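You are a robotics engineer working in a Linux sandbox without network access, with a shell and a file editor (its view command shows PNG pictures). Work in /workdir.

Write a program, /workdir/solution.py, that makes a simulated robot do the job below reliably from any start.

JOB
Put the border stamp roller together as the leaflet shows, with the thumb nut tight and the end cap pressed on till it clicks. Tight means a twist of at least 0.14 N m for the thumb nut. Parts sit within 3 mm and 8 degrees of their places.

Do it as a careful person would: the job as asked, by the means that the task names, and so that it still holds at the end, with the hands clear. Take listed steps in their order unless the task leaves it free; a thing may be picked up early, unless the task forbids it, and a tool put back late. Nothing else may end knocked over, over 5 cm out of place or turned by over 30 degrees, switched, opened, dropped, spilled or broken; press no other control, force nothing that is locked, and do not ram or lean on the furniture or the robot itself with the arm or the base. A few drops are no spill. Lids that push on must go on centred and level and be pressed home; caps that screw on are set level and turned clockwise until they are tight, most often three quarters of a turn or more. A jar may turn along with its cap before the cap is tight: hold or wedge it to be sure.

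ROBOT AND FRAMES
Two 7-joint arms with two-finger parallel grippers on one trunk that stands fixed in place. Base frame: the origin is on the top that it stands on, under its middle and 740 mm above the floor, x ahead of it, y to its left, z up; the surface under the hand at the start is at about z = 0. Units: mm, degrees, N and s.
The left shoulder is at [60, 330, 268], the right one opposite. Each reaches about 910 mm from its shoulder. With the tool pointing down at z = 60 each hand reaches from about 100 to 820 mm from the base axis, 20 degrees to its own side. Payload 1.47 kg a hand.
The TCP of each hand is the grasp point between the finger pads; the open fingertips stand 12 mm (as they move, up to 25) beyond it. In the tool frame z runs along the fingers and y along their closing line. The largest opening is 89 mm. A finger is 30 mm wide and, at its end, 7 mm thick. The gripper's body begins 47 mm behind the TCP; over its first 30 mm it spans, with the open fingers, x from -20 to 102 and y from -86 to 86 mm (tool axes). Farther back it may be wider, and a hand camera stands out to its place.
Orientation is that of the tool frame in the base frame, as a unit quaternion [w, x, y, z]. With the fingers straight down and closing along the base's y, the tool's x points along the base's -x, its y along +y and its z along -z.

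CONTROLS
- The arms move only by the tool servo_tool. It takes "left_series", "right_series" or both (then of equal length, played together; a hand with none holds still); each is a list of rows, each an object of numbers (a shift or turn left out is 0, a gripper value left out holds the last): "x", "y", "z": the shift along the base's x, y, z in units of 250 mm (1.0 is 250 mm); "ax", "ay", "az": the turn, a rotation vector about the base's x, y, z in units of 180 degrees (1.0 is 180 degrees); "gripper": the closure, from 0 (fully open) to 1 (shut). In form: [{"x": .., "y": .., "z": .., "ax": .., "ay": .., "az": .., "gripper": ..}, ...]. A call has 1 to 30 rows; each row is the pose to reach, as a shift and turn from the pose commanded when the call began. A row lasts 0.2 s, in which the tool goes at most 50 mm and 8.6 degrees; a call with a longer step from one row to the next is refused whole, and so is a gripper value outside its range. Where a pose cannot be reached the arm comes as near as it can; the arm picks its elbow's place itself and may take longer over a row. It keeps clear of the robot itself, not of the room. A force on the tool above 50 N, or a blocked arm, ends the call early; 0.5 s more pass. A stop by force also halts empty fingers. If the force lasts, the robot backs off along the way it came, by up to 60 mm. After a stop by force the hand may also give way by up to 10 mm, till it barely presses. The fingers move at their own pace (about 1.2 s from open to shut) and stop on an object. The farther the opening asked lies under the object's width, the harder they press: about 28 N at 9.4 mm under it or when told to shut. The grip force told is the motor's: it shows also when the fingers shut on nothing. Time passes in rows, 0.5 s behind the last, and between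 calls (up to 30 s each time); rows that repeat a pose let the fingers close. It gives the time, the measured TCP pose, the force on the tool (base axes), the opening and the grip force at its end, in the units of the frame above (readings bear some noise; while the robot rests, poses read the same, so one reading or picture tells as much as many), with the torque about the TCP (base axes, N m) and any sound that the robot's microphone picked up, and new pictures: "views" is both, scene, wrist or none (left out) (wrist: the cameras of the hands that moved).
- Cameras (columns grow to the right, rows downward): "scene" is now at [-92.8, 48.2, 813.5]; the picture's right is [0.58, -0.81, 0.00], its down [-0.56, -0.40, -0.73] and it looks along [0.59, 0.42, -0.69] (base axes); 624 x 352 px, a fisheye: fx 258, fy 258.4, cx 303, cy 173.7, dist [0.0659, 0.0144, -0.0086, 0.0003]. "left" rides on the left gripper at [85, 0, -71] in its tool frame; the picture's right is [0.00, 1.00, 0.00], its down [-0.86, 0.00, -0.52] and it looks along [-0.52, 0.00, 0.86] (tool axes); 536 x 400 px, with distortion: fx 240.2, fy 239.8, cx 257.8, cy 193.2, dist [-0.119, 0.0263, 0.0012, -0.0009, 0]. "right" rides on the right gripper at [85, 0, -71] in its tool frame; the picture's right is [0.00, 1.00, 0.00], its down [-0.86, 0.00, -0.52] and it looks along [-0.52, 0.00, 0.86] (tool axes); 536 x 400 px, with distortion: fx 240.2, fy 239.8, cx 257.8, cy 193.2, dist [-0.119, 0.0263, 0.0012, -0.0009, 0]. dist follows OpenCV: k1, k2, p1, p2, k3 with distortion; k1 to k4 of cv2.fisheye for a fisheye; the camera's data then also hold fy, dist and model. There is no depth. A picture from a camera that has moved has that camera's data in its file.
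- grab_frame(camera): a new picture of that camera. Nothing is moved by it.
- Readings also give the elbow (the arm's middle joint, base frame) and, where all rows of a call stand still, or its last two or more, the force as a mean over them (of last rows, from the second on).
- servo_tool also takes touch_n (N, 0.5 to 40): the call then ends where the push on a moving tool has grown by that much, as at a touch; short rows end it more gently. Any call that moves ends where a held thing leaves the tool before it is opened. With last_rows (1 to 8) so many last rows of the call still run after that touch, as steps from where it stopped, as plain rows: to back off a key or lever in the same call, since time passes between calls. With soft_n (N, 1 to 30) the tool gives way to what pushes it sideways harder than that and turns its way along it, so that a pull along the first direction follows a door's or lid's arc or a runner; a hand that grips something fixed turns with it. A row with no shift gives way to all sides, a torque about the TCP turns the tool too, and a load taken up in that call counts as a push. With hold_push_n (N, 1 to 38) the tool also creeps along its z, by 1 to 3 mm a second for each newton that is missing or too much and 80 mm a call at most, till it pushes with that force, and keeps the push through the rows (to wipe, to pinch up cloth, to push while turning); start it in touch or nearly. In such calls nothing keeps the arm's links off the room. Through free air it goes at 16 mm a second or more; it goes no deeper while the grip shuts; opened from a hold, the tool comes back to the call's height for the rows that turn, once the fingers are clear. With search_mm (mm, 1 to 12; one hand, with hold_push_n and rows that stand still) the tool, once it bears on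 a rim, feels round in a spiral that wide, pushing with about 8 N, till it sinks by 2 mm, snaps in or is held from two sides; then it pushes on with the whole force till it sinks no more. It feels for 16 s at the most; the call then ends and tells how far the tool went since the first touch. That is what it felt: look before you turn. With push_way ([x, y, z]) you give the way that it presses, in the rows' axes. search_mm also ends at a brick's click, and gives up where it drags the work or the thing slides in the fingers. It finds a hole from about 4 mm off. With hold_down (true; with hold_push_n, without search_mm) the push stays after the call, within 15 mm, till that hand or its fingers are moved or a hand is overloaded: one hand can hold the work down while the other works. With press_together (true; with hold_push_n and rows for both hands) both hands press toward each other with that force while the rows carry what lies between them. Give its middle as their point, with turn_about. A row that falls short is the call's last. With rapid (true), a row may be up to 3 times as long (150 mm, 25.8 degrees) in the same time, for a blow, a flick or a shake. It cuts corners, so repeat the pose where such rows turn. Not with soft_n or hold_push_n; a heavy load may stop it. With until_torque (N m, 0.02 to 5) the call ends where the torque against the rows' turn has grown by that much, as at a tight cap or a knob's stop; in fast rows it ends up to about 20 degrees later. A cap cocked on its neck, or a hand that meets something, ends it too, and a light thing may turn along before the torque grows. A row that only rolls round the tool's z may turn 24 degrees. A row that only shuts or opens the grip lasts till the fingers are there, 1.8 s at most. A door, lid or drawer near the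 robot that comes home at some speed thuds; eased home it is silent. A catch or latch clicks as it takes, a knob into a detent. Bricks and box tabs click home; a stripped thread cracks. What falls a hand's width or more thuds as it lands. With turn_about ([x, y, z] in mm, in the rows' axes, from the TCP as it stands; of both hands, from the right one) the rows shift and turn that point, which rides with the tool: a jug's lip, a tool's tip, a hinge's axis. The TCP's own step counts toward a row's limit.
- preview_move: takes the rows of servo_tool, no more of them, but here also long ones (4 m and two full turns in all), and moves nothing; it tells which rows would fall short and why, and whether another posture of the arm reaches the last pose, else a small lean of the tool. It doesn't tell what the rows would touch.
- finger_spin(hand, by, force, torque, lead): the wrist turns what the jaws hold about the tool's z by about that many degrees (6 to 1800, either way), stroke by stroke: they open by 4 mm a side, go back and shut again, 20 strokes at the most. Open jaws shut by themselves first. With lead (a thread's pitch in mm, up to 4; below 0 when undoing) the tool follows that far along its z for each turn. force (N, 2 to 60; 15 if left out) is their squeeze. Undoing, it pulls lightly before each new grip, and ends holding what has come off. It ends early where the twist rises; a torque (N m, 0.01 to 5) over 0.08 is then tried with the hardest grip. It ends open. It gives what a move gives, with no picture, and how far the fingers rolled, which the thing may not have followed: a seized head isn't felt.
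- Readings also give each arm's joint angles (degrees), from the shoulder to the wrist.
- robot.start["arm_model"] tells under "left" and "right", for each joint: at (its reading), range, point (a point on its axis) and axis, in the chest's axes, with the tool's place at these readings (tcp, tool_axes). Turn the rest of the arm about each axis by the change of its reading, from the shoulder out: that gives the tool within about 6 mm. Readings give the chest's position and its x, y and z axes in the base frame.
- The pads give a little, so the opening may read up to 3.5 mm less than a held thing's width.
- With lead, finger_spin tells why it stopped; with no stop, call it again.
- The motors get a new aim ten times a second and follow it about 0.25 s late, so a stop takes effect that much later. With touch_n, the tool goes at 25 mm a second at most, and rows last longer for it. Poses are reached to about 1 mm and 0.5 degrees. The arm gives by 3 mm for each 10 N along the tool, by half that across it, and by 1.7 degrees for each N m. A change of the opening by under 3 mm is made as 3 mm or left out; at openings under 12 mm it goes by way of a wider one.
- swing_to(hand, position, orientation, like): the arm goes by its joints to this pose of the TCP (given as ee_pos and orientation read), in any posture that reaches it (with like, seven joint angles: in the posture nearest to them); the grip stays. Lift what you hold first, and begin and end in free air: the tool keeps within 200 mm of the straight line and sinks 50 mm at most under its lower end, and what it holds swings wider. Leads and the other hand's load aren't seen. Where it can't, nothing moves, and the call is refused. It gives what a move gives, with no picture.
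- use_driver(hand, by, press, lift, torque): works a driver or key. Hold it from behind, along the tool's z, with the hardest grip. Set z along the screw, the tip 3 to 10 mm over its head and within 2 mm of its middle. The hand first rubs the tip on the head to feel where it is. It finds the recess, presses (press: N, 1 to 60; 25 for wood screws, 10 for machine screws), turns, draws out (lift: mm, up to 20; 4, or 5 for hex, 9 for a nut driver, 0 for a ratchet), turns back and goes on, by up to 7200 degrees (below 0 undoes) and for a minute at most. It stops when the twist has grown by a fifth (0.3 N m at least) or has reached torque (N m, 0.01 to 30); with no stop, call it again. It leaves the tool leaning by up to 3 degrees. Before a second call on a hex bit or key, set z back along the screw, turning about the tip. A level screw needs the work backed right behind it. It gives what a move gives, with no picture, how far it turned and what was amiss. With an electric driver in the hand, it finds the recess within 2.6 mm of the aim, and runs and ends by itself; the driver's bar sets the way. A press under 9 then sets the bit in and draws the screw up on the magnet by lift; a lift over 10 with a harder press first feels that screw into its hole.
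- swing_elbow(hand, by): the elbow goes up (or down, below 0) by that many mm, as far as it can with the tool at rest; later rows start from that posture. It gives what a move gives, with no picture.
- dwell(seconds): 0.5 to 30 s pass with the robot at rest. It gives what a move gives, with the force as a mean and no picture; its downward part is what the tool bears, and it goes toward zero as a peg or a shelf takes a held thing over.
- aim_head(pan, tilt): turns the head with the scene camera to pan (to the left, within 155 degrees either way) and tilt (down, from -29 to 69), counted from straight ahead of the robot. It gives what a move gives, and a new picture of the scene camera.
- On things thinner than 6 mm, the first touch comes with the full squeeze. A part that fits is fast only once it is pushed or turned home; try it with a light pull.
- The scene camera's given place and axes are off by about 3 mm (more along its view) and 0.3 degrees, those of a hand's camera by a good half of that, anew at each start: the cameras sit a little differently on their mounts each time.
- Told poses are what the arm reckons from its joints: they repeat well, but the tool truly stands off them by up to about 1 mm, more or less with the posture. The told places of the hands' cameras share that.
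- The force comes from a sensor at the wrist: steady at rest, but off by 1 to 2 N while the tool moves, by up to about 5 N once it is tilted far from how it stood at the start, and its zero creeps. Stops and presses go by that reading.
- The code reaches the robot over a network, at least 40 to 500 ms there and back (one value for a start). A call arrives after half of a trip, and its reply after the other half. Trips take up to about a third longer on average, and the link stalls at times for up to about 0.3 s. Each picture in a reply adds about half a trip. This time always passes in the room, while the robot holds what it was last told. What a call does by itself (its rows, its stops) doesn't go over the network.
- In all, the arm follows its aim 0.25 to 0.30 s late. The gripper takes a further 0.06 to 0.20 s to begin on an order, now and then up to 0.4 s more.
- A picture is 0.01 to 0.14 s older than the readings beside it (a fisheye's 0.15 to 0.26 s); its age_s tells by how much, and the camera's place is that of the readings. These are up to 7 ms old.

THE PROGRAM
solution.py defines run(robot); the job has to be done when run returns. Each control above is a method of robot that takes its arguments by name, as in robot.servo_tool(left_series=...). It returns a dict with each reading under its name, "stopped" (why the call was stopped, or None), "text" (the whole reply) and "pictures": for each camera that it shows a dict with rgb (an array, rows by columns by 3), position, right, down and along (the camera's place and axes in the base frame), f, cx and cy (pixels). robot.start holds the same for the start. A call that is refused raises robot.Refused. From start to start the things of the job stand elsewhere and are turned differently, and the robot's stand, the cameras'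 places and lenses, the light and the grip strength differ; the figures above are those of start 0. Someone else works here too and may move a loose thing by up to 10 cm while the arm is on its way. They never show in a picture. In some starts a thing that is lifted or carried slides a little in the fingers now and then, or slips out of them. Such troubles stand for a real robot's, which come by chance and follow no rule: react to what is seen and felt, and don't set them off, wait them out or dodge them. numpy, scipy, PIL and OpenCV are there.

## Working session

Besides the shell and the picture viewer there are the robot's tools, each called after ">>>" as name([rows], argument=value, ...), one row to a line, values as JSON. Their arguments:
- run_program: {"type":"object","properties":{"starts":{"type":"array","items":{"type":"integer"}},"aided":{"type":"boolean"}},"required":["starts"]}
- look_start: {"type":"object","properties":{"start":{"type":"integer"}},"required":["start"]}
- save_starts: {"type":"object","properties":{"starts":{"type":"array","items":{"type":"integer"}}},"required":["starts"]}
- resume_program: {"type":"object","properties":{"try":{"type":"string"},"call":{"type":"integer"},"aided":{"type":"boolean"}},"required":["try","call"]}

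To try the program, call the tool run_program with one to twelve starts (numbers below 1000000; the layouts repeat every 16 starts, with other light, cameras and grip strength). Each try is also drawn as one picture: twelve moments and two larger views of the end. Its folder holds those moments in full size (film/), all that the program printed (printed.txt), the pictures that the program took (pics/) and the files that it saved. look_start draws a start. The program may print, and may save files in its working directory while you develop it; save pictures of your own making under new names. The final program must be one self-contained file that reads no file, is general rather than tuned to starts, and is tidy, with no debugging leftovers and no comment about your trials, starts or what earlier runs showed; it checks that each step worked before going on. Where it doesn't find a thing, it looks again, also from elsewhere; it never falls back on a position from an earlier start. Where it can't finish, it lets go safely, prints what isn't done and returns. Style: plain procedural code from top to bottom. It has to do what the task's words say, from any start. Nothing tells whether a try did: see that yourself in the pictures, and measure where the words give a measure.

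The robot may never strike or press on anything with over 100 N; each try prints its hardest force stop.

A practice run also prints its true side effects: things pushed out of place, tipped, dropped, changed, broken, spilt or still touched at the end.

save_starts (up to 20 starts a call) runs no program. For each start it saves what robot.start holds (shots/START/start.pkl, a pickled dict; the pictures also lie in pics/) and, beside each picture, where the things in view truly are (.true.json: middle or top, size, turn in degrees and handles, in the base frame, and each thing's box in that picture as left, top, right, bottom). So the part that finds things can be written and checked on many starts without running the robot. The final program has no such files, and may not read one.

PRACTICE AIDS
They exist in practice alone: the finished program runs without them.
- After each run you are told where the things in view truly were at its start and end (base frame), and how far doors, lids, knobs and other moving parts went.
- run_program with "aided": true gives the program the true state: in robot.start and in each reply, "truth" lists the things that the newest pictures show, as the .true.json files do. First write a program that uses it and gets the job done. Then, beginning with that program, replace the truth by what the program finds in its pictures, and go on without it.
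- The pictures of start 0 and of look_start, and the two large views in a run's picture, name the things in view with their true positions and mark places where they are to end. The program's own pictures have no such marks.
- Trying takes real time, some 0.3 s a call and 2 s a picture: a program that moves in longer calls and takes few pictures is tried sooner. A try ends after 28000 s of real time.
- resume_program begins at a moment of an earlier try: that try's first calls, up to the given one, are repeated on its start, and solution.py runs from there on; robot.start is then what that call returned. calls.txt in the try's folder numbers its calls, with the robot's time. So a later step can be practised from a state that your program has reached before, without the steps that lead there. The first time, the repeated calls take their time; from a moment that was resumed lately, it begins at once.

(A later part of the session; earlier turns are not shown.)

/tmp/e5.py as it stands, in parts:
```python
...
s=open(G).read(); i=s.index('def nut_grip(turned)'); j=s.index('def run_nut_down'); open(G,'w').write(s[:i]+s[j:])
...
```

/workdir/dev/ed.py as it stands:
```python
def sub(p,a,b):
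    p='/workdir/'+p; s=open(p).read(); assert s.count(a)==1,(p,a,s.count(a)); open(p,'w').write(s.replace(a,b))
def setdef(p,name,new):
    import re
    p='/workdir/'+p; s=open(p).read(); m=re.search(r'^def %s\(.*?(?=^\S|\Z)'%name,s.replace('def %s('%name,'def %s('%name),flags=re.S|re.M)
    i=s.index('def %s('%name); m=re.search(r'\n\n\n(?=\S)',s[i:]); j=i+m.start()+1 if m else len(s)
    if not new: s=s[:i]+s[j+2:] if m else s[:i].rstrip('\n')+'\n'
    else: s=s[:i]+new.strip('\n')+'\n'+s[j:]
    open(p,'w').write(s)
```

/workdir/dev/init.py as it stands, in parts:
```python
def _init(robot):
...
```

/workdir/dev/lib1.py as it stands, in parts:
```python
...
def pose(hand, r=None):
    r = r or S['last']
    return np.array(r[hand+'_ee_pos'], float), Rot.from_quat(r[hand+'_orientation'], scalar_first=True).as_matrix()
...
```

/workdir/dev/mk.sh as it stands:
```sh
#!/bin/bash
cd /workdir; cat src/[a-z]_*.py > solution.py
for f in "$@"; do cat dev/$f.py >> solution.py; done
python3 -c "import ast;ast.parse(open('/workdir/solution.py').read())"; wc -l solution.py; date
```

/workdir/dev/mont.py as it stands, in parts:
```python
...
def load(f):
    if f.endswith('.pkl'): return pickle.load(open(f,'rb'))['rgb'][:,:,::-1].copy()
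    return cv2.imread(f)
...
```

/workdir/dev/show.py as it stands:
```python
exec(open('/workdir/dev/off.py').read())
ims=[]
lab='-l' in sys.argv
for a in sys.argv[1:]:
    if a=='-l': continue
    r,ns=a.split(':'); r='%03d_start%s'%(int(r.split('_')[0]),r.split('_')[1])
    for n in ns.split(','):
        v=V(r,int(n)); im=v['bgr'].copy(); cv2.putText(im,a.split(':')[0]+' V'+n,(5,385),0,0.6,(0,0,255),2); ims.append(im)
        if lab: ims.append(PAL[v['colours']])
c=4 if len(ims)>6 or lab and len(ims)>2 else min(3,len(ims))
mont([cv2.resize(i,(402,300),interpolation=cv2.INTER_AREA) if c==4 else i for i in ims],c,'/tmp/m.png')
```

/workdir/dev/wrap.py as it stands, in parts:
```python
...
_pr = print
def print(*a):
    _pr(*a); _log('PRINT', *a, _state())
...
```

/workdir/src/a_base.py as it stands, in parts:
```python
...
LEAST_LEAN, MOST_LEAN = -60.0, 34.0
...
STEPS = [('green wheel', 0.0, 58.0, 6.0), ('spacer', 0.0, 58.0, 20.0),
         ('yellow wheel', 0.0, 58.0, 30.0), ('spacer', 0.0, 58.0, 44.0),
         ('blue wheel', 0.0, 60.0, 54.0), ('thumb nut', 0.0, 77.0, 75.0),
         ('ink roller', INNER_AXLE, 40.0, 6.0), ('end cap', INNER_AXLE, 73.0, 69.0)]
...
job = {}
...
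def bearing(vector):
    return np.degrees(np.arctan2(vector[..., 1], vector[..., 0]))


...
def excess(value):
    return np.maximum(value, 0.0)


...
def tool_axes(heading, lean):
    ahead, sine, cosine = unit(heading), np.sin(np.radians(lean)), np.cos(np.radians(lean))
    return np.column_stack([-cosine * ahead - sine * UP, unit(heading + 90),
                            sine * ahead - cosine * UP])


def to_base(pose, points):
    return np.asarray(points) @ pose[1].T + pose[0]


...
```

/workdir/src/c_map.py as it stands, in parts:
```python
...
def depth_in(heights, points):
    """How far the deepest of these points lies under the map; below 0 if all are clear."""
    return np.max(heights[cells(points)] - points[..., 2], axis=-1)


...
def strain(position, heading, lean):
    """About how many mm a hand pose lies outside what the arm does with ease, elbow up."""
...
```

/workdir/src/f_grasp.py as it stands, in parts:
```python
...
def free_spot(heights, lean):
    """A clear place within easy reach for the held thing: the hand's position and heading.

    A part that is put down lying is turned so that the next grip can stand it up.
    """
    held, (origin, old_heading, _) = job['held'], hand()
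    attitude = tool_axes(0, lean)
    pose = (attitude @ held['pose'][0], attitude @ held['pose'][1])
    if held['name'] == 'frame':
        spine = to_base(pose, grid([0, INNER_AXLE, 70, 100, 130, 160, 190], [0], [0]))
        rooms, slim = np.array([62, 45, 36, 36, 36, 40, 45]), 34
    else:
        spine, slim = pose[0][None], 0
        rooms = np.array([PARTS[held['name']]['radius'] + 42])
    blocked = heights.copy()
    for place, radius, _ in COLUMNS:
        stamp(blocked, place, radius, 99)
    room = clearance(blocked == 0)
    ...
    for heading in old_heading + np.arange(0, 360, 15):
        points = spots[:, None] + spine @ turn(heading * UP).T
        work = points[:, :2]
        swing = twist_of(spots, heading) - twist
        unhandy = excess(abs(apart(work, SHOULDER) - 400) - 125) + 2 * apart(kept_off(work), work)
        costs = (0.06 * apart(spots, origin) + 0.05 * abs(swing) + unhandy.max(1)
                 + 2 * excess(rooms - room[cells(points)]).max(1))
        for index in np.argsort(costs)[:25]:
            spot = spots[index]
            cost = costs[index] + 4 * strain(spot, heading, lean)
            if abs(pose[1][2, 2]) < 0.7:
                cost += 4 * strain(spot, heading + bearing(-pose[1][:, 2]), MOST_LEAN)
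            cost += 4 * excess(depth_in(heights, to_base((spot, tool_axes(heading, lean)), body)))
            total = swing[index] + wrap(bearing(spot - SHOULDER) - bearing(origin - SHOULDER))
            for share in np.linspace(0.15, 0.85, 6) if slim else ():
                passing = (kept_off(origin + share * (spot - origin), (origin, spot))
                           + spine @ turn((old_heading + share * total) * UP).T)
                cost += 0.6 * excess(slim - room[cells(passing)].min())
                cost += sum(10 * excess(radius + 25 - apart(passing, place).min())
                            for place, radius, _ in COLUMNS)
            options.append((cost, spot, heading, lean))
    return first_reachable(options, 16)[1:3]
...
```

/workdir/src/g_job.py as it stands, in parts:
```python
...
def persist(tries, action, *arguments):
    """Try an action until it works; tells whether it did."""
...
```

>>> run_program(starts=[100], aided=true)

```text
start 100: the program ran to its end; ended at 210 s after 113 calls; force stops 0; side effects: none; picture: runs/041_start100/film.png
truly, at the start (base frame, mm): roller frame middle [244.0, 180.0, 40.0], turned -30.0 degrees; green stamp wheel middle [366.0, 54.0, 7.0], turned -74.0 degrees; spacer middle [437.0, 55.0, 5.0], turned 173.0 degrees; yellow stamp wheel middle [474.0, -1.0, 7.0], turned -1.0 degrees; spacer middle [210.0, -72.0, 5.0], turned 14.0 degrees; blue stamp wheel middle [396.0, -256.0, 7.0], turned -176.0 degrees; ink roller middle [412.0, -14.0, 31.0], turned 99.0 degrees; thumb nut middle [277.0, -48.0, 9.0], turned -109.0 degrees; end cap middle [428.0, -110.0, 19.0], turned 12.0 degrees; peg board middle [347.0, -150.0, 18.0], turned -90.0 degrees; leaflet middle [631.0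, 30.0, 133.0], turned -90.0 degrees; project board middle [337.0, -450.0, 6.0], turned -90.0 degrees
truly, at the end (base frame, mm): roller frame middle [244.0, 180.0, 40.0], turned -30.0 degrees; green stamp wheel middle [366.0, 54.0, 7.0], turned -74.0 degrees; spacer middle [437.0, 55.0, 5.0], turned 173.0 degrees; yellow stamp wheel middle [474.0, -1.0, 7.0], turned -1.0 degrees; spacer middle [210.0, -72.0, 5.0], turned 14.0 degrees; blue stamp wheel middle [396.0, -256.0, 7.0], turned -176.0 degrees; ink roller middle [412.0, -14.0, 31.0], turned 99.0 degrees; thumb nut middle [277.0, -48.0, 9.0], turned -109.0 degrees; peg board middle [347.0, -150.0, 18.0], turned -90.0 degrees; leaflet middle [631.0, 30.0, 133.0], turned -90.0 degrees
```

```bash
cd /workdir && grep -v "rows" runs/041_start100/log.txt | cut -c1-220 | tail -45; grep -B1 -A1 swing_elbow runs/041_start100/log.txt | cut -c1-150 | head -24
```

```text
   0.0 #2 ! swing_to [] [74, -32, -51, 125, -25, 78, -147]
   5.8 #3   PREVIEW 16 every row is in reach
  22.2 #22 survey ()  -> None   
  25.4 #24 at -31.73 296.78 90.09 top 372.90 err [0.4 1.4 0.7] ([312.8 175.3 240.7] -121.59 0.47) F[-0.1 0.1 0.1] Tz0.00 w88.9 J[22, -36, 7, 146, 5, 69, 85]
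  30.6 #28 ! swing_elbow [] [54, -42, -12, 149, -8, 72, -42]
  33.4 #30 ! swing_elbow [] [58, -43, -13, 150, -9, 73, -77]
  36.0 #32 ! swing_elbow [] [59, -44, -12, 151, -9, 73, -114]
  38.2 #34 ! swing_elbow [] [59, -44, -12, 151, -8, 73, -130]
  39.2 #34 at -44.73 262.52 -137.94 top 498.10 err [0.0 -0.1 0.2] ([246.5 145.1 240.2] -2.86 -0.11) F[-0.2 0.0 -0.2] Tz-0.01 w88.9 J[59, -44, -12, 151, -8, 73, -130]
  48.8 #40 at -38.40 270.72 81.93 top 456.00 err [0.1 0.4 -0.2] ([272.3 162.2 239.8] -136.46 -0.43) F[-0.3 0.0 -0.2] Tz0.00 w88.9 J[0, -49, 30, 149, 23, 77, 59]
  56.4 #45 ! swing_elbow [] [44, -46, -11, 152, -8, 74, -126]
  57.5 #45 at -30.02 256.43 -135.19 top 480.00 err [-0.1 -0.2 -0.1] ([281.9 201.5 239.9] 15.06 0.08) F[-0.4 0.0 0.0] Tz0.00 w88.9 J[44, -46, -11, 152, -8, 74, -126]
  65.8 #50 at -45.29 264.48 89.38 top 426.90 err [-0.3 0.1 -0.4] ([245.8 142.1 121.6] -135.69 0.09) F[-0.4 0.4 0.1] Tz0.01 w88.9 J[3, -44, 45, 164, 36, 57, 61]
  73.8 #54 at -51.78 252.05 -132.53 top 436.10 err [-0.2 0.4 -0.2] ([215.8 132.4 121.8] -4.24 0.22) F[-0.3 0.1 0.0] Tz0.00 w88.9 J[52, -37, 0, 168, 0, 49, -132]
  84.0 #59 at -46.77 266.54 148.65 top 421.00 err [0.2 0.1 0.1] ([242.7 135.9 240.1] -78.23 -0.18) F[-0.2 0.0 0.0] Tz-0.01 w88.9 J[-18, -66, 44, 147, 39, 91, 107]
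  91.2 #62 at -17.89 270.18 -99.38 top 414.00 err [-0.1 -0.0 0.4] ([317.0 247.0 240.4] 62.52 -0.28) F[0.0 0.0 0.1] Tz0.00 w88.9 J[29, -42, -9, 150, -6, 72, -94]
  97.2 #65 at -54.56 298.05 116.12 top 361.90 err [-0.1 -0.1 0.3] ([232.7 87.1 122.3] -118.56 -0.41) F[-0.5 0.2 0.1] Tz0.01 w88.9 J[1, -41, 55, 157, 40, 56, 85]
 104.7 #69 at -24.47 285.48 -122.91 top 373.90 err [-0.0 0.6 0.9] ([319.8 212.3 122.9] 32.77 0.17) F[-0.4 0.0 0.0] Tz0.00 w88.9 J[27, -28, -3, 162, -2, 46, -121]
 112.9 #72 at -5.38 237.57 117.00 top 324.10 err [-0.0 -0.0 -0.1] ([296.5 307.7 239.9] -68.24 -0.13) F[-0.2 -0.3 0.1] Tz0.00 w88.9 J[-39, -61, 32, 152, 28, 84, 87]
 122.5 #75 at -60.95 276.69 -139.68 top 416.00 err [0.3 -0.1 0.0] ([194.7 88.0 122.0] -20.85 -0.09) F[0.0 0.3 0.2] Tz0.00 w88.9 J[59, -30, 2, 163, 1, 47, -141]
 134.4 #80 at -26.46 251.91 138.79 top 406.00 err [-0.3 0.1 -1.0] ([285.2 217.9 121.0] -67.82 -0.22) F[0.0 -0.1 0.3] Tz0.00 w88.9 J[-18, -50, 48, 165, 40, 61, 107]
 142.1 #83 at -31.79 283.95 -90.35 top 366.90 err [-0.0 -0.5 0.5] ([301.3 179.9 122.5] 57.74 0.10) F[-0.3 0.1 0.2] Tz0.01 w88.9 J[27, -28, 6, 162, 4, 46, -93]
 149.9 #86 at -11.72 279.41 135.10 top 308.90 err [-0.6 -0.2 -0.4] ([333.0 273.0 239.6] -56.46 -0.11) F[-0.4 0.2 0.0] Tz0.00 w88.9 J[-37, -52, 38, 147, 29, 79, 106]
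 157.1 #89 at -12.85 247.44 -85.71 top 373.90 err [-0.3 0.0 -0.5] ([300.9 275.0 121.5] 81.33 -0.07) F[-0.3 0.0 0.5] Tz0.01 w88.9 J[16, -38, -4, 169, -3, 50, -83]
 164.5 #92 at -9.41 290.98 141.36 top 299.90 err [0.2 -0.3 0.3] ([347.3 282.1 122.3] -47.65 -0.01) F[-0.2 0.0 0.3] Tz0.00 w88.9 J[-33, -35, 44, 159, 31, 52, 118]
 174.5 #96 at -47.19 235.46 -125.20 top 456.10 err [-0.1 -0.2 -0.1] ([219.9 157.1 121.9] 7.57 0.24) F[-0.4 0.4 -0.1] Tz0.01 w88.9 J[51, -42, -5, 170, -4, 52, -122]
 183.8 #101 at -18.21 289.31 99.73 top 430.10 err [0.3 0.2 0.3] ([335.1 239.8 122.3] -98.19 0.01) F[0.1 -0.1 0.1] Tz0.00 w88.9 J[-17, -32, 37, 160, 25, 50, 81]
 192.4 #105 at -23.44 287.33 -147.46 top 387.20 err [0.4 -0.3 0.4] ([324.0 215.4 122.4] 9.18 0.02) F[-0.4 0.0 0.2] Tz0.00 w88.9 J[33, -28, -10, 161, -7, 46, -142]
 201.3 #109 at -55.22 266.34 142.63 top 365.10 err [0.2 -0.9 -0.6] ([212.1 110.3 239.4] -92.59 0.08) F[-0.2 -0.1 0.0] Tz0.00 w88.9 J[-10, -67, 45, 147, 41, 92, 99]
 209.5 #113 at -26.68 236.59 -127.14 top 430.00 err [0.6 0.1 0.5] ([272.0 223.9 122.5] 26.24 0.03) F[-0.3 -0.2 0.1] Tz0.01 w88.9 J[35, -42, -10, 170, -8, 52, -121]
  30.6 #27    rows 5 elbow [-6.0 477.8 518.0]
  30.6 #28 ! swing_elbow [] [54, -42, -12, 149, -8, 72, -42]
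  33.4 #29    rows 5 elbow [-1.1 488.1 513.1]
  33.4 #30 ! swing_elbow [] [58, -43, -13, 150, -9, 73, -77]
  36.0 #31    rows 5 elbow [9.0 498.1 508.1]
  36.0 #32 ! swing_elbow [] [59, -44, -12, 151, -9, 73, -114]
  38.2 #33    rows 2 elbow [-6.1 488.9 511.0]
  38.2 #34 ! swing_elbow [] [59, -44, -12, 151, -8, 73, -130]
  39.2 #34 at -44.73 262.52 -137.94 top 498.10 err [0.0 -0.1 0.2] ([246.5 145.1 240.2] -2.86 -0.11) F[-0.2 0.0 -0.2] Tz-0.01 w88.9 J[59, -44, -12, 151
--
  56.4 #44    rows 4 elbow [-42.9 480.0 503.9]
  56.4 #45 ! swing_elbow [] [44, -46, -11, 152, -8, 74, -126]
  57.5 #45 at -30.02 256.43 -135.19 top 480.00 err [-0.1 -0.2 -0.1] ([281.9 201.5 239.9] 15.06 0.08) F[-0.4 0.0 0.0] Tz0.00 w88.9 J[44, -46, -11, 152,
```

```bash
cd /workdir && cp dev/exp2.py dev/exp_elbow.py && cat > dev/exp2.py <<'E'

def _alt(robot):
    import glob, re
    _init(robot)
    best = []
    for f in glob.glob('/workdir/runs/0[4-9]*/log.txt'):
        for l in open(f):
            m = re.match(r'\s*([\d.]+) #(\d+) ===', l)
            if m and abs(float(m[1]) - robot.start['t']) < 3 and (f.split('/')[-2], int(m[2])) in _WANT: best.append((abs(float(m[1]) - robot.start['t']), f.replace('log.txt', 'job%s.pkl' % m[2])))
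    _pr(min(best)); job.update(_pk.load(open(min(best)[1], 'rb')))
    job['reading'] = robot.dwell(seconds=0.5)
    job['released'] = next((s for s in STEPS if s == job['released']), None)
    tasks = [(f'fitting the {step[0]}', 12, mount, step) for step in STEPS]
    tasks.insert(6, ('tightening the thumb nut', 6, screw_nut_home))
    tasks += [('pressing the end cap on', 6, press_cap), ('passing the last check', 2, inspect)]
    n = len(job['mounted']); tasks = tasks[n + (n > 6):]
    while tasks and persist(*tasks[0][1:]):
        tasks.pop(0)
    persist(2, withdraw)
    print('left:', [t[0] for t in tasks])
_WANT = [('040_start101', 434), ('040_start109', 413), ('040_start107', 392), ('040_start106', 243)]
E
dev/mk.sh wrap init exp2; for a in 101:434 109:413 107:392 106:243; do sed -n ${a#*:}p runs/040_start${a%:*}/calls.txt; ls runs/040_start${a%:*}/job${a#*:}.pkl; done
```

```text
1728 solution.py
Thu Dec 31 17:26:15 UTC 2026
434 506.1 s grab_frame
runs/040_start101/job434.pkl
413 495.9 s grab_frame
runs/040_start109/job413.pkl
392 523.1 s grab_frame
runs/040_start107/job392.pkl
243 323.2 s grab_frame
runs/040_start106/job243.pkl
```

>>> resume_program(try="040_start109", call=413, aided=true)

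```text
start 109: the program ran to its end; ended at 663 s after 157 calls; force stops 0; side effects: none; picture: runs/042_start109/film.png
truly, at the start (base frame, mm): roller frame middle [249.0, 573.0, 40.0], turned -36.0 degrees; green stamp wheel middle [438.0, 405.0, 7.0], turned 120.0 degrees; spacer middle [463.0, 200.0, 5.0], turned -178.0 degrees; yellow stamp wheel middle [415.0, 648.0, 7.0], turned -177.0 degrees; spacer middle [308.0, 395.0, 5.0], turned -171.0 degrees; blue stamp wheel middle [441.0, 565.0, 7.0], turned -96.0 degrees; ink roller middle [211.0, 179.0, 31.0], turned -101.0 degrees; thumb nut middle [263.0, 251.0, 19.0], turned -21.0 degrees; end cap middle [365.0, 453.0, 9.0], turned 124.0 degrees; project board middle [337.0, -50.0, 6.0], turned -90.0 degrees; peg board middle [347.0, 250.0, 18.0], turned -90.0 degrees; leaflet middle [629.0, 452.0, 133.0], turned -91.0 degrees; leaflet middle [631.0, -170.0, 133.0], turned -90.0 degrees
truly, at the end (base frame, mm): roller frame middle [263.0, 586.0, 40.0], turned -49.0 degrees; green stamp wheel middle [321.0, 519.0, 13.0], turned 118.0 degrees; yellow stamp wheel middle [321.0, 519.0, 37.0], turned 142.0 degrees; blue stamp wheel middle [321.0, 519.0, 61.0], turned -159.0 degrees; ink roller middle [294.0, 550.0, 37.0], turned -34.0 degrees; thumb nut middle [321.0, 519.0, 77.0], turned -18.0 degrees; end cap middle [294.0, 550.0, 78.0], turned 139.0 degrees; leaflet middle [629.0, 452.0, 133.0], turned -91.0 degrees; peg board middle [347.0, 250.0, 18.0], turned -90.0 degrees
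(0.0999999999999659, '/workdir/runs/040_start109/job413.pkl')
Setback: the jaws did not close properly on the end cap.
left: []
```

>>> resume_program(try="040_start101", call=434, aided=true)

```text
start 101: the program ran to its end; ended at 1478 s after 1096 calls; force stops 0; side effects: none; picture: runs/043_start101/film.png
truly, at the start (base frame, mm): roller frame middle [253.0, 697.0, 40.0], turned -89.0 degrees; green stamp wheel middle [262.0, 517.0, 7.0], turned 176.0 degrees; spacer middle [204.0, 508.0, 5.0], turned -3.0 degrees; yellow stamp wheel middle [428.0, 678.0, 7.0], turned -72.0 degrees; spacer middle [301.0, 243.0, 5.0], turned 45.0 degrees; blue stamp wheel middle [350.0, 627.0, 7.0], turned 87.0 degrees; ink roller middle [191.0, 462.0, 31.0], turned -121.0 degrees; thumb nut middle [515.0, 292.0, 9.0], turned -174.0 degrees; end cap middle [402.0, 488.0, 9.0], turned 105.0 degrees; project board middle [337.0, 50.0, 6.0], turned -90.0 degrees; leaflet middle [631.0, -70.0, 133.0], turned -90.0 degrees
truly, at the end (base frame, mm): roller frame middle [396.0, 531.0, 40.0], turned -153.0 degrees; green stamp wheel middle [316.0, 491.0, 13.0], turned -131.0 degrees; yellow stamp wheel middle [316.0, 491.0, 37.0], turned 70.0 degrees; blue stamp wheel middle [316.0, 491.0, 61.0], turned -68.0 degrees; ink roller middle [353.0, 509.0, 37.0], turned 98.0 degrees; thumb nut middle [317.0, 491.0, 77.0], turned -178.0 degrees; end cap middle [353.0, 509.0, 78.0], turned 24.0 degrees; peg board middle [347.0, 350.0, 18.0], turned -90.0 degrees; leaflet middle [634.0, 536.0, 133.0], turned -90.0 degrees
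(0.30000000000001137, '/workdir/runs/040_start101/job434.pkl')
Setback: the end cap would not stand upright.
Setback: the end cap would not stand upright.
Setback: the end cap would not stand upright.
Setback: the end cap would not stand upright.
Setback: the end cap would not stand upright.
Setback: the end cap would not stand upright.
left: []
```

>>> resume_program(try="040_start107", call=392, aided=true)

```text
start 107: the program ran to its end; ended at 774 s after 251 calls; force stops 0; side effects: none; picture: runs/044_start107/film.png
truly, at the start (base frame, mm): roller frame middle [247.0, 119.0, 40.0], turned -90.0 degrees; green stamp wheel middle [375.0, 142.0, 7.0], turned 8.0 degrees; spacer middle [433.0, -189.0, 5.0], turned -35.0 degrees; yellow stamp wheel middle [158.0, 2.0, 7.0], turned 70.0 degrees; spacer middle [424.0, -30.0, 5.0], turned 135.0 degrees; blue stamp wheel middle [386.0, 53.0, 7.0], turned 149.0 degrees; ink roller middle [373.0, 208.0, 31.0], turned 140.0 degrees; thumb nut middle [371.0, -25.0, 9.0], turned -180.0 degrees; end cap middle [303.0, 118.0, 9.0], turned -11.0 degrees; leaflet middle [581.0, 80.0, 133.0], turned -90.0 degrees; peg board middle [297.0, -100.0, 18.0], turned -90.0 degrees; project board middle [287.0, -400.0, 6.0], turned -90.0 degrees
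truly, at the end (base frame, mm): roller frame middle [400.0, 105.0, 40.0], turned -95.0 degrees; green stamp wheel middle [391.0, 16.0, 13.0], turned -162.0 degrees; yellow stamp wheel middle [392.0, 16.0, 37.0], turned 59.0 degrees; blue stamp wheel middle [391.0, 16.0, 61.0], turned 37.0 degrees; ink roller middle [395.0, 57.0, 37.0], turned 165.0 degrees; thumb nut middle [391.0, 16.0, 77.0], turned 177.0 degrees; end cap middle [395.0, 57.0, 78.0], turned -164.0 degrees; leaflet middle [581.0, 80.0, 133.0], turned -90.0 degrees; peg board middle [297.0, -100.0, 18.0], turned -90.0 degrees
(0.3000000000000682, '/workdir/runs/040_start107/job392.pkl')
Setback: the end cap is not plain to see where it was expected.
Setback: the end cap is not plain to see where it was expected.
Setback: the end cap is not plain to see where it was expected.
Setback: the end cap is not plain to see where it was expected.
Setback: the end cap is not plain to see where it was expected.
Setback: the end cap is not plain to see where it was expected.
left: []
```

>>> resume_program(try="040_start106", call=243, aided=true)

```text
start 106: the program ran to its end; ended at 819 s after 312 calls; force stops 0; side effects: none; picture: runs/045_start106/film.png
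truly, at the start (base frame, mm): roller frame middle [319.0, 169.0, 40.0], turned -94.0 degrees; green stamp wheel middle [440.0, 224.0, 7.0], turned -146.0 degrees; spacer middle [208.0, -85.0, 5.0], turned 82.0 degrees; yellow stamp wheel middle [285.0, 383.0, 7.0], turned 64.0 degrees; spacer middle [437.0, -77.0, 15.0], turned 75.0 degrees; blue stamp wheel middle [224.0, 53.0, 7.0], turned 7.0 degrees; ink roller middle [404.0, -136.0, 31.0], turned 31.0 degrees; thumb nut middle [396.0, 128.0, 9.0], turned 159.0 degrees; end cap middle [481.0, 25.0, 9.0], turned -86.0 degrees; leaflet middle [631.0, 130.0, 133.0], turned -90.0 degrees; project board middle [337.0, -350.0, 6.0], turned -90.0 degrees; peg board middle [359.0, -37.0, 18.0], turned -90.0 degrees; leaflet middle [631.0, -470.0, 133.0], turned -90.0 degrees
truly, at the end (base frame, mm): roller frame middle [326.0, 167.0, 40.0], turned -98.0 degrees; green stamp wheel middle [314.0, 79.0, 13.0], turned -159.0 degrees; yellow stamp wheel middle [314.0, 79.0, 37.0], turned 15.0 degrees; blue stamp wheel middle [313.0, 78.0, 61.0], turned -59.0 degrees; ink roller middle [319.0, 120.0, 37.0], turned 36.0 degrees; thumb nut middle [313.0, 79.0, 77.0], turned 158.0 degrees; end cap middle [319.0, 120.0, 78.0], turned -96.0 degrees; peg board middle [359.0, -37.0, 18.0], turned -90.0 degrees; leaflet middle [631.0, 130.0, 133.0], turned -90.0 degrees
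(0.5, '/workdir/runs/040_start106/job243.pkl')
Setback: the thumb nut is no longer where it was.
The thumb nut bore a twist of 0.21 N m.
left: []
```

```bash
cd /workdir && grep "fit_part\|plan_grip" runs/043_start101/log.txt | cut -c1-220 | head -10; grep "fit_part\|plan_grip" runs/043_start101/log.txt | cut -c1-220 | tail -6; grep "put_down" runs/043_start101/log.txt | cut -c1-150 | head -4; echo; grep "fit_part\|plan_grip\|close_on\|put_down" runs/042_start109/log.txt | cut -c1-250; cd dev; python3 show.py -l 43_101:5,6,8,9
```

```text
 511.4 #13 fit_part ((V4 V6) end cap [307.2 596.8 7.5])  -> (([306.8 596.1 9.0] R<x73.1 t90@-147>) 0.97)  T[306, 597, 9] y123 t90 
 511.4 #13 plan_grip (end cap ([306.8 596.1 9.0] R<x73.1 t90@-147>) V4)  -> {cost=89.33 position=[322.8 606.7 29.6] heading=-146.50 lean=12 put_lean=12.00 room=6 plain=False}   
 535.2 #36 fit_part ((V10 V12) end cap [336.7 598.4 6.8])  -> (([336.1 598.2 9.0] R<x26.9 t90@167>) 0.99)  T[336, 599, 9] y76 t90 
 535.2 #36 plan_grip (end cap ([336.1 598.2 9.0] R<x26.9 t90@167>) V10)  -> {cost=68.52 position=[336.1 598.2 27.0] heading=167.31 lean=0 put_lean=0.00 room=12 plain=False}   
 555.5 #58 fit_part ((V16 V18) end cap [340.7 594.5 8.0])  -> (([339.8 594.5 9.0] R<x78.1 t90@168>) 0.99)  T[340, 595, 9] y77 t90 
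 555.5 #58 plan_grip (end cap ([339.8 594.5 9.0] R<x78.1 t90@168>) V16)  -> {cost=68.48 position=[339.8 594.5 27.0] heading=168.05 lean=0 put_lean=0.00 room=12 plain=False}   
 575.0 #80 fit_part ((V22 V24) end cap [342.6 598.7 8.1])  -> (([341.8 598.5 9.0] R<x28.0 t90@168>) 0.98)  T[342, 599, 9] y78 t90 
 575.0 #80 plan_grip (end cap ([341.8 598.5 9.0] R<x28.0 t90@168>) V22)  -> {cost=68.51 position=[341.8 598.5 27.0] heading=168.45 lean=0 put_lean=0.00 room=12 plain=False}   
 593.7 #102 fit_part ((V28 V30) end cap [340.6 594.9 7.1])  -> (([340.0 594.8 9.0] R<x79.3 t90@169>) 0.99)  T[340, 595, 9] y79 t90 
 593.7 #102 plan_grip (end cap ([340.0 594.8 9.0] R<x79.3 t90@169>) V28)  -> {cost=68.48 position=[340.0 594.8 27.0] heading=169.32 lean=0 put_lean=0.00 room=12 plain=False}   
1375.5 #999 fit_part ((V269 V271) end cap [356.4 594.9 6.3])  -> (([355.8 594.9 9.0] R<x28.3 t90@169>) 1.00)  T[356, 595, 9] y78 t90 
1375.5 #999 plan_grip (end cap ([355.8 594.9 9.0] R<x28.3 t90@169>) V269)  -> {cost=68.49 position=[355.8 594.9 27.0] heading=168.73 lean=0 put_lean=0.00 room=12 plain=False}   
1394.3 #1020 fit_part ((V274 V276) end cap [355.7 595.3 7.3])  -> (([355.0 595.4 9.0] R<x29.7 t90@170>) 0.98)  T[355, 596, 9] y80 t90 
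1394.3 #1020 plan_grip (end cap ([355.0 595.4 9.0] R<x29.7 t90@170>) V274)  -> {cost=61.49 position=[345.9 597.0 31.1] heading=-9.95 lean=32 put_lean=-58.00 room=12 plain=False}   
1423.8 #1041 fit_part ((V278 V279) end cap [346.0 639.0 7.5])  -> (([345.9 638.9 9.0] R<x0.3 t0@0>) 1.00)  T[346, 640, 9] y157 t0 
1423.8 #1041 plan_grip (end cap ([345.9 638.9 9.0] R<x0.3 t0@0>) V278)  -> {cost=0.01 position=[345.9 638.9 27.0] heading=-19.70 lean=0 put_lean=0.00 room=12 plain=True}   
 528.8 #27 put_down ()  -> None ([354.9 594.3 90.2] -191.29 11.87) F[1.1 -0.2 -0.1] Tz0.00 w32.0 J[-47, 4, 9, 136, -13, 49, -40]  
 549.7 #49 put_down ()  -> None ([340.1 594.4 86.6] -192.74 0.00) F[0.3 0.1 -0.5] Tz-0.01 w31.6 J[-46, -2, 3, 145, 0, 36, -56]  
 569.8 #71 put_down ()  -> None ([340.5 595.3 86.5] -191.82 0.15) F[0.6 0.0 0.2] Tz-0.01 w31.6 J[-44, -2, 1, 145, 0, 36, -55]  
 588.5 #93 put_down ()  -> None ([339.8 594.9 86.8] -191.59 -0.24) F[0.2 -0.2 -0.1] Tz0.00 w32.5 J[-47, -2, 3, 145, 1, 36, -56]  

 522.5 #34 fit_part ((V10 V11) end cap [420.2 459.0 9.2])  -> (([421.0 459.9 7.8] R<x-100.4 t140@43>) 0.98)  T[420, 461, 9] y167 t131 
 522.5 #34 plan_grip (end cap ([421.0 459.9 7.8] R<x-100.4 t140@43>) V10)  -> {cost=28.98 position=[430.8 468.8 31.1] heading=-137.40 lean=32 put_lean=-18.00 room=12 plain=False}   
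 534.3 #42 close_on (end cap 18.00 ([421.0 459.9 7.8] R<x-100.4 t140@43>) arr -18.00) RAISED RuntimeError('the jaws did not close properly on the end cap') ([432.5 471.7 34.9] -137.05 32.27) F[-0.3 1.6 3.5] Tz0.01 w2.2 J[-51, 31, 27, 114, -4, 70, 22]
 550.2 #60 fit_part ((V16 V17) end cap [415.2 457.4 11.0])  -> (([416.4 458.8 8.7] R<x-75.5 t140@43>) 0.98)  T[416, 459, 9] y-164 t131 
 550.2 #60 plan_grip (end cap ([416.4 458.8 8.7] R<x-75.5 t140@43>) V16)  -> {cost=31.02 position=[426.2 467.9 30.8] heading=-137.25 lean=22 put_lean=-28.00 room=12 plain=False}   
 564.4 #70 close_on (end cap 18.00 ([416.4 458.8 8.7] R<x-75.5 t140@43>) arr -28.00)  -> None ([426.9 468.5 30.9] -137.16 21.93) F[0.3 -0.1 0.1] Tz0.00 w16.6 J[-36, 20, 12, 126, 4, 55, 16]  
 573.6 #77 put_down ()  -> None ([429.5 474.0 94.2] -107.61 -28.23) F[0.9 -0.9 -0.2] Tz0.08 w31.8 J[-19, -5, 4, 152, -55, 29, 106]  
 580.0 #84 fit_part ((V19 V20) end cap [431.4 480.9 10.8])  -> (([431.5 481.7 9.0] R<x-16.7 t90@73>) 0.99)  T[430, 482, 9] y163 t90 
 580.0 #84 plan_grip (end cap ([431.5 481.7 9.0] R<x-16.7 t90@73>) V19)  -> {cost=47.94 position=[435.9 496.3 28.0] heading=73.27 lean=-58 put_lean=32.00 room=12 plain=False}   
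 595.3 #92 close_on (end cap 18.00 ([431.5 481.7 9.0] R<x-16.7 t90@73>) arr 32.00)  -> None ([436.4 496.0 27.5] 73.15 -57.88) F[-0.1 -0.1 0.1] Tz0.03 w17.8 J[-40, 46, -1, 95, 28, 92, -160]  
 604.9 #100 put_down ()  -> None ([430.0 490.2 89.8] 72.81 31.80) F[0.9 -0.9 0.0] Tz0.10 w32.6 J[-1, -3, -15, 151, -66, 30, -66]  
 610.5 #107 fit_part ((V22 V23) end cap [436.3 507.7 7.6])  -> (([436.4 507.8 9.0] R<x7.4 t0@0>) 0.99)  T[435, 508, 9] y89 t0 
 610.5 #107 plan_grip (end cap ([436.4 507.8 9.0] R<x7.4 t0@0>) V22)  -> {cost=0.00 position=[436.4 507.8 27.0] heading=83.11 lean=0 put_lean=0.00 room=12 plain=True}   
 621.0 #117 close_on (end cap 18.00 ([436.4 507.8 9.0] R<x7.4 t0@0>) arr 0.00)  -> None ([436.7 508.0 27.5] 83.11 -0.02) F[0.5 -0.8 0.0] Tz0.01 w18.1 J[4, 14, -28, 140, 14, 28, -132]  
```

View /tmp/m.png

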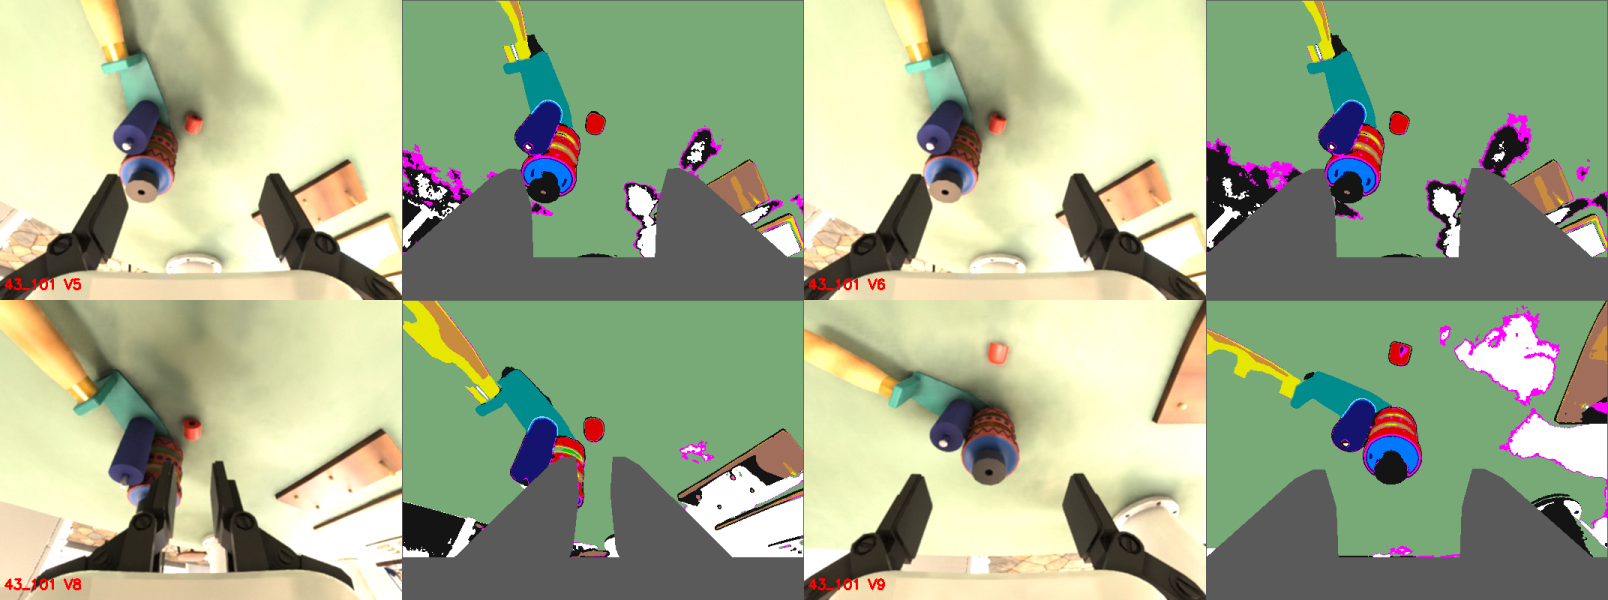

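```bash
cd /workdir && cat > /tmp/e.py <<'E'
exec(open('dev/ed.py').read())
sub('src/f_grasp.py',"""            spot = spots[index]
            cost = costs[index] + 4 * strain(spot, heading, lean)
            if abs(pose[1][2, 2]) < 0.7:
                cost += 4 * strain(spot, heading + bearing(-pose[1][:, 2]), MOST_LEAN)
            cost += 4 * excess(depth_in(heights, to_base((spot, tool_axes(heading, lean)), body)))
""","""            spot, cost = spots[index], costs[index]
            for way in [(heading, lean)] + [(heading + bearing(foot), MOST_LEAN)] * lying:
                depth = depth_in(heights, to_base((spot, tool_axes(*way)), body))
                cost += 4 * (strain(spot, *way) + excess(depth))
""")
sub('src/f_grasp.py',"""    if held['name'] == 'frame':
        spine =""","""    foot, lying = -pose[1][:, 2], bool(abs(pose[1][2, 2]) < 0.7)
    if held['name'] == 'frame':
        spine =""")
E
python3 /tmp/e.py; dev/mk.sh wrap init exp2
```

```text
1728 solution.py
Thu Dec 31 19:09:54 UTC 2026
```

>>> resume_program(try="040_start101", call=434, aided=true)

```text
start 101: the program ran to its end; ended at 613 s after 107 calls; force stops 0; side effects: none; picture: runs/046_start101/film.png
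truly, at the start (base frame, mm): roller frame middle [253.0, 697.0, 40.0], turned -89.0 degrees; green stamp wheel middle [262.0, 517.0, 7.0], turned 176.0 degrees; spacer middle [204.0, 508.0, 5.0], turned -3.0 degrees; yellow stamp wheel middle [428.0, 678.0, 7.0], turned -72.0 degrees; spacer middle [301.0, 243.0, 5.0], turned 45.0 degrees; blue stamp wheel middle [350.0, 627.0, 7.0], turned 87.0 degrees; ink roller middle [191.0, 462.0, 31.0], turned -121.0 degrees; thumb nut middle [515.0, 292.0, 9.0], turned -174.0 degrees; end cap middle [402.0, 488.0, 9.0], turned 105.0 degrees; project board middle [337.0, 50.0, 6.0], turned -90.0 degrees; leaflet middle [631.0, -70.0, 133.0], turned -90.0 degrees
truly, at the end (base frame, mm): roller frame middle [305.0, 682.0, 40.0], turned -123.0 degrees; green stamp wheel middle [256.0, 607.0, 13.0], turned -101.0 degrees; yellow stamp wheel middle [257.0, 607.0, 37.0], turned 100.0 degrees; blue stamp wheel middle [256.0, 607.0, 61.0], turned -37.0 degrees; ink roller middle [279.0, 641.0, 37.0], turned 128.0 degrees; thumb nut middle [257.0, 607.0, 77.0], turned -147.0 degrees; end cap middle [279.0, 642.0, 78.0], turned 10.0 degrees; peg board middle [347.0, 350.0, 18.0], turned -90.0 degrees; leaflet middle [632.0, 536.0, 133.0], turned -90.0 degrees
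(0.30000000000001137, '/workdir/runs/040_start101/job434.pkl')
left: []
```

```bash
cd /workdir && dev/mk.sh && awk 'length>100{print FILENAME": "FNR}' solution.py; python3 -m pyflakes solution.py 2>&1 | head; python3 - <<'E'
import re,ast
s=open('/workdir/solution.py').read(); t=ast.parse(s)
names=[n.name for n in t.body if isinstance(n,ast.FunctionDef)]+[x.id for n in t.body if isinstance(n,ast.Assign) for g in n.targets for x in ast.walk(g) if isinstance(x,ast.Name)]
print([n for n in names if len(re.findall(r'\b'+n+r'\b',s))<2])
E
cp solution.py /workdir/dev/clean_047.py
```

```text
1605 solution.py
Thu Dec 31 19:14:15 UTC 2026
python3.13: No module named pyflakes
['run']
```

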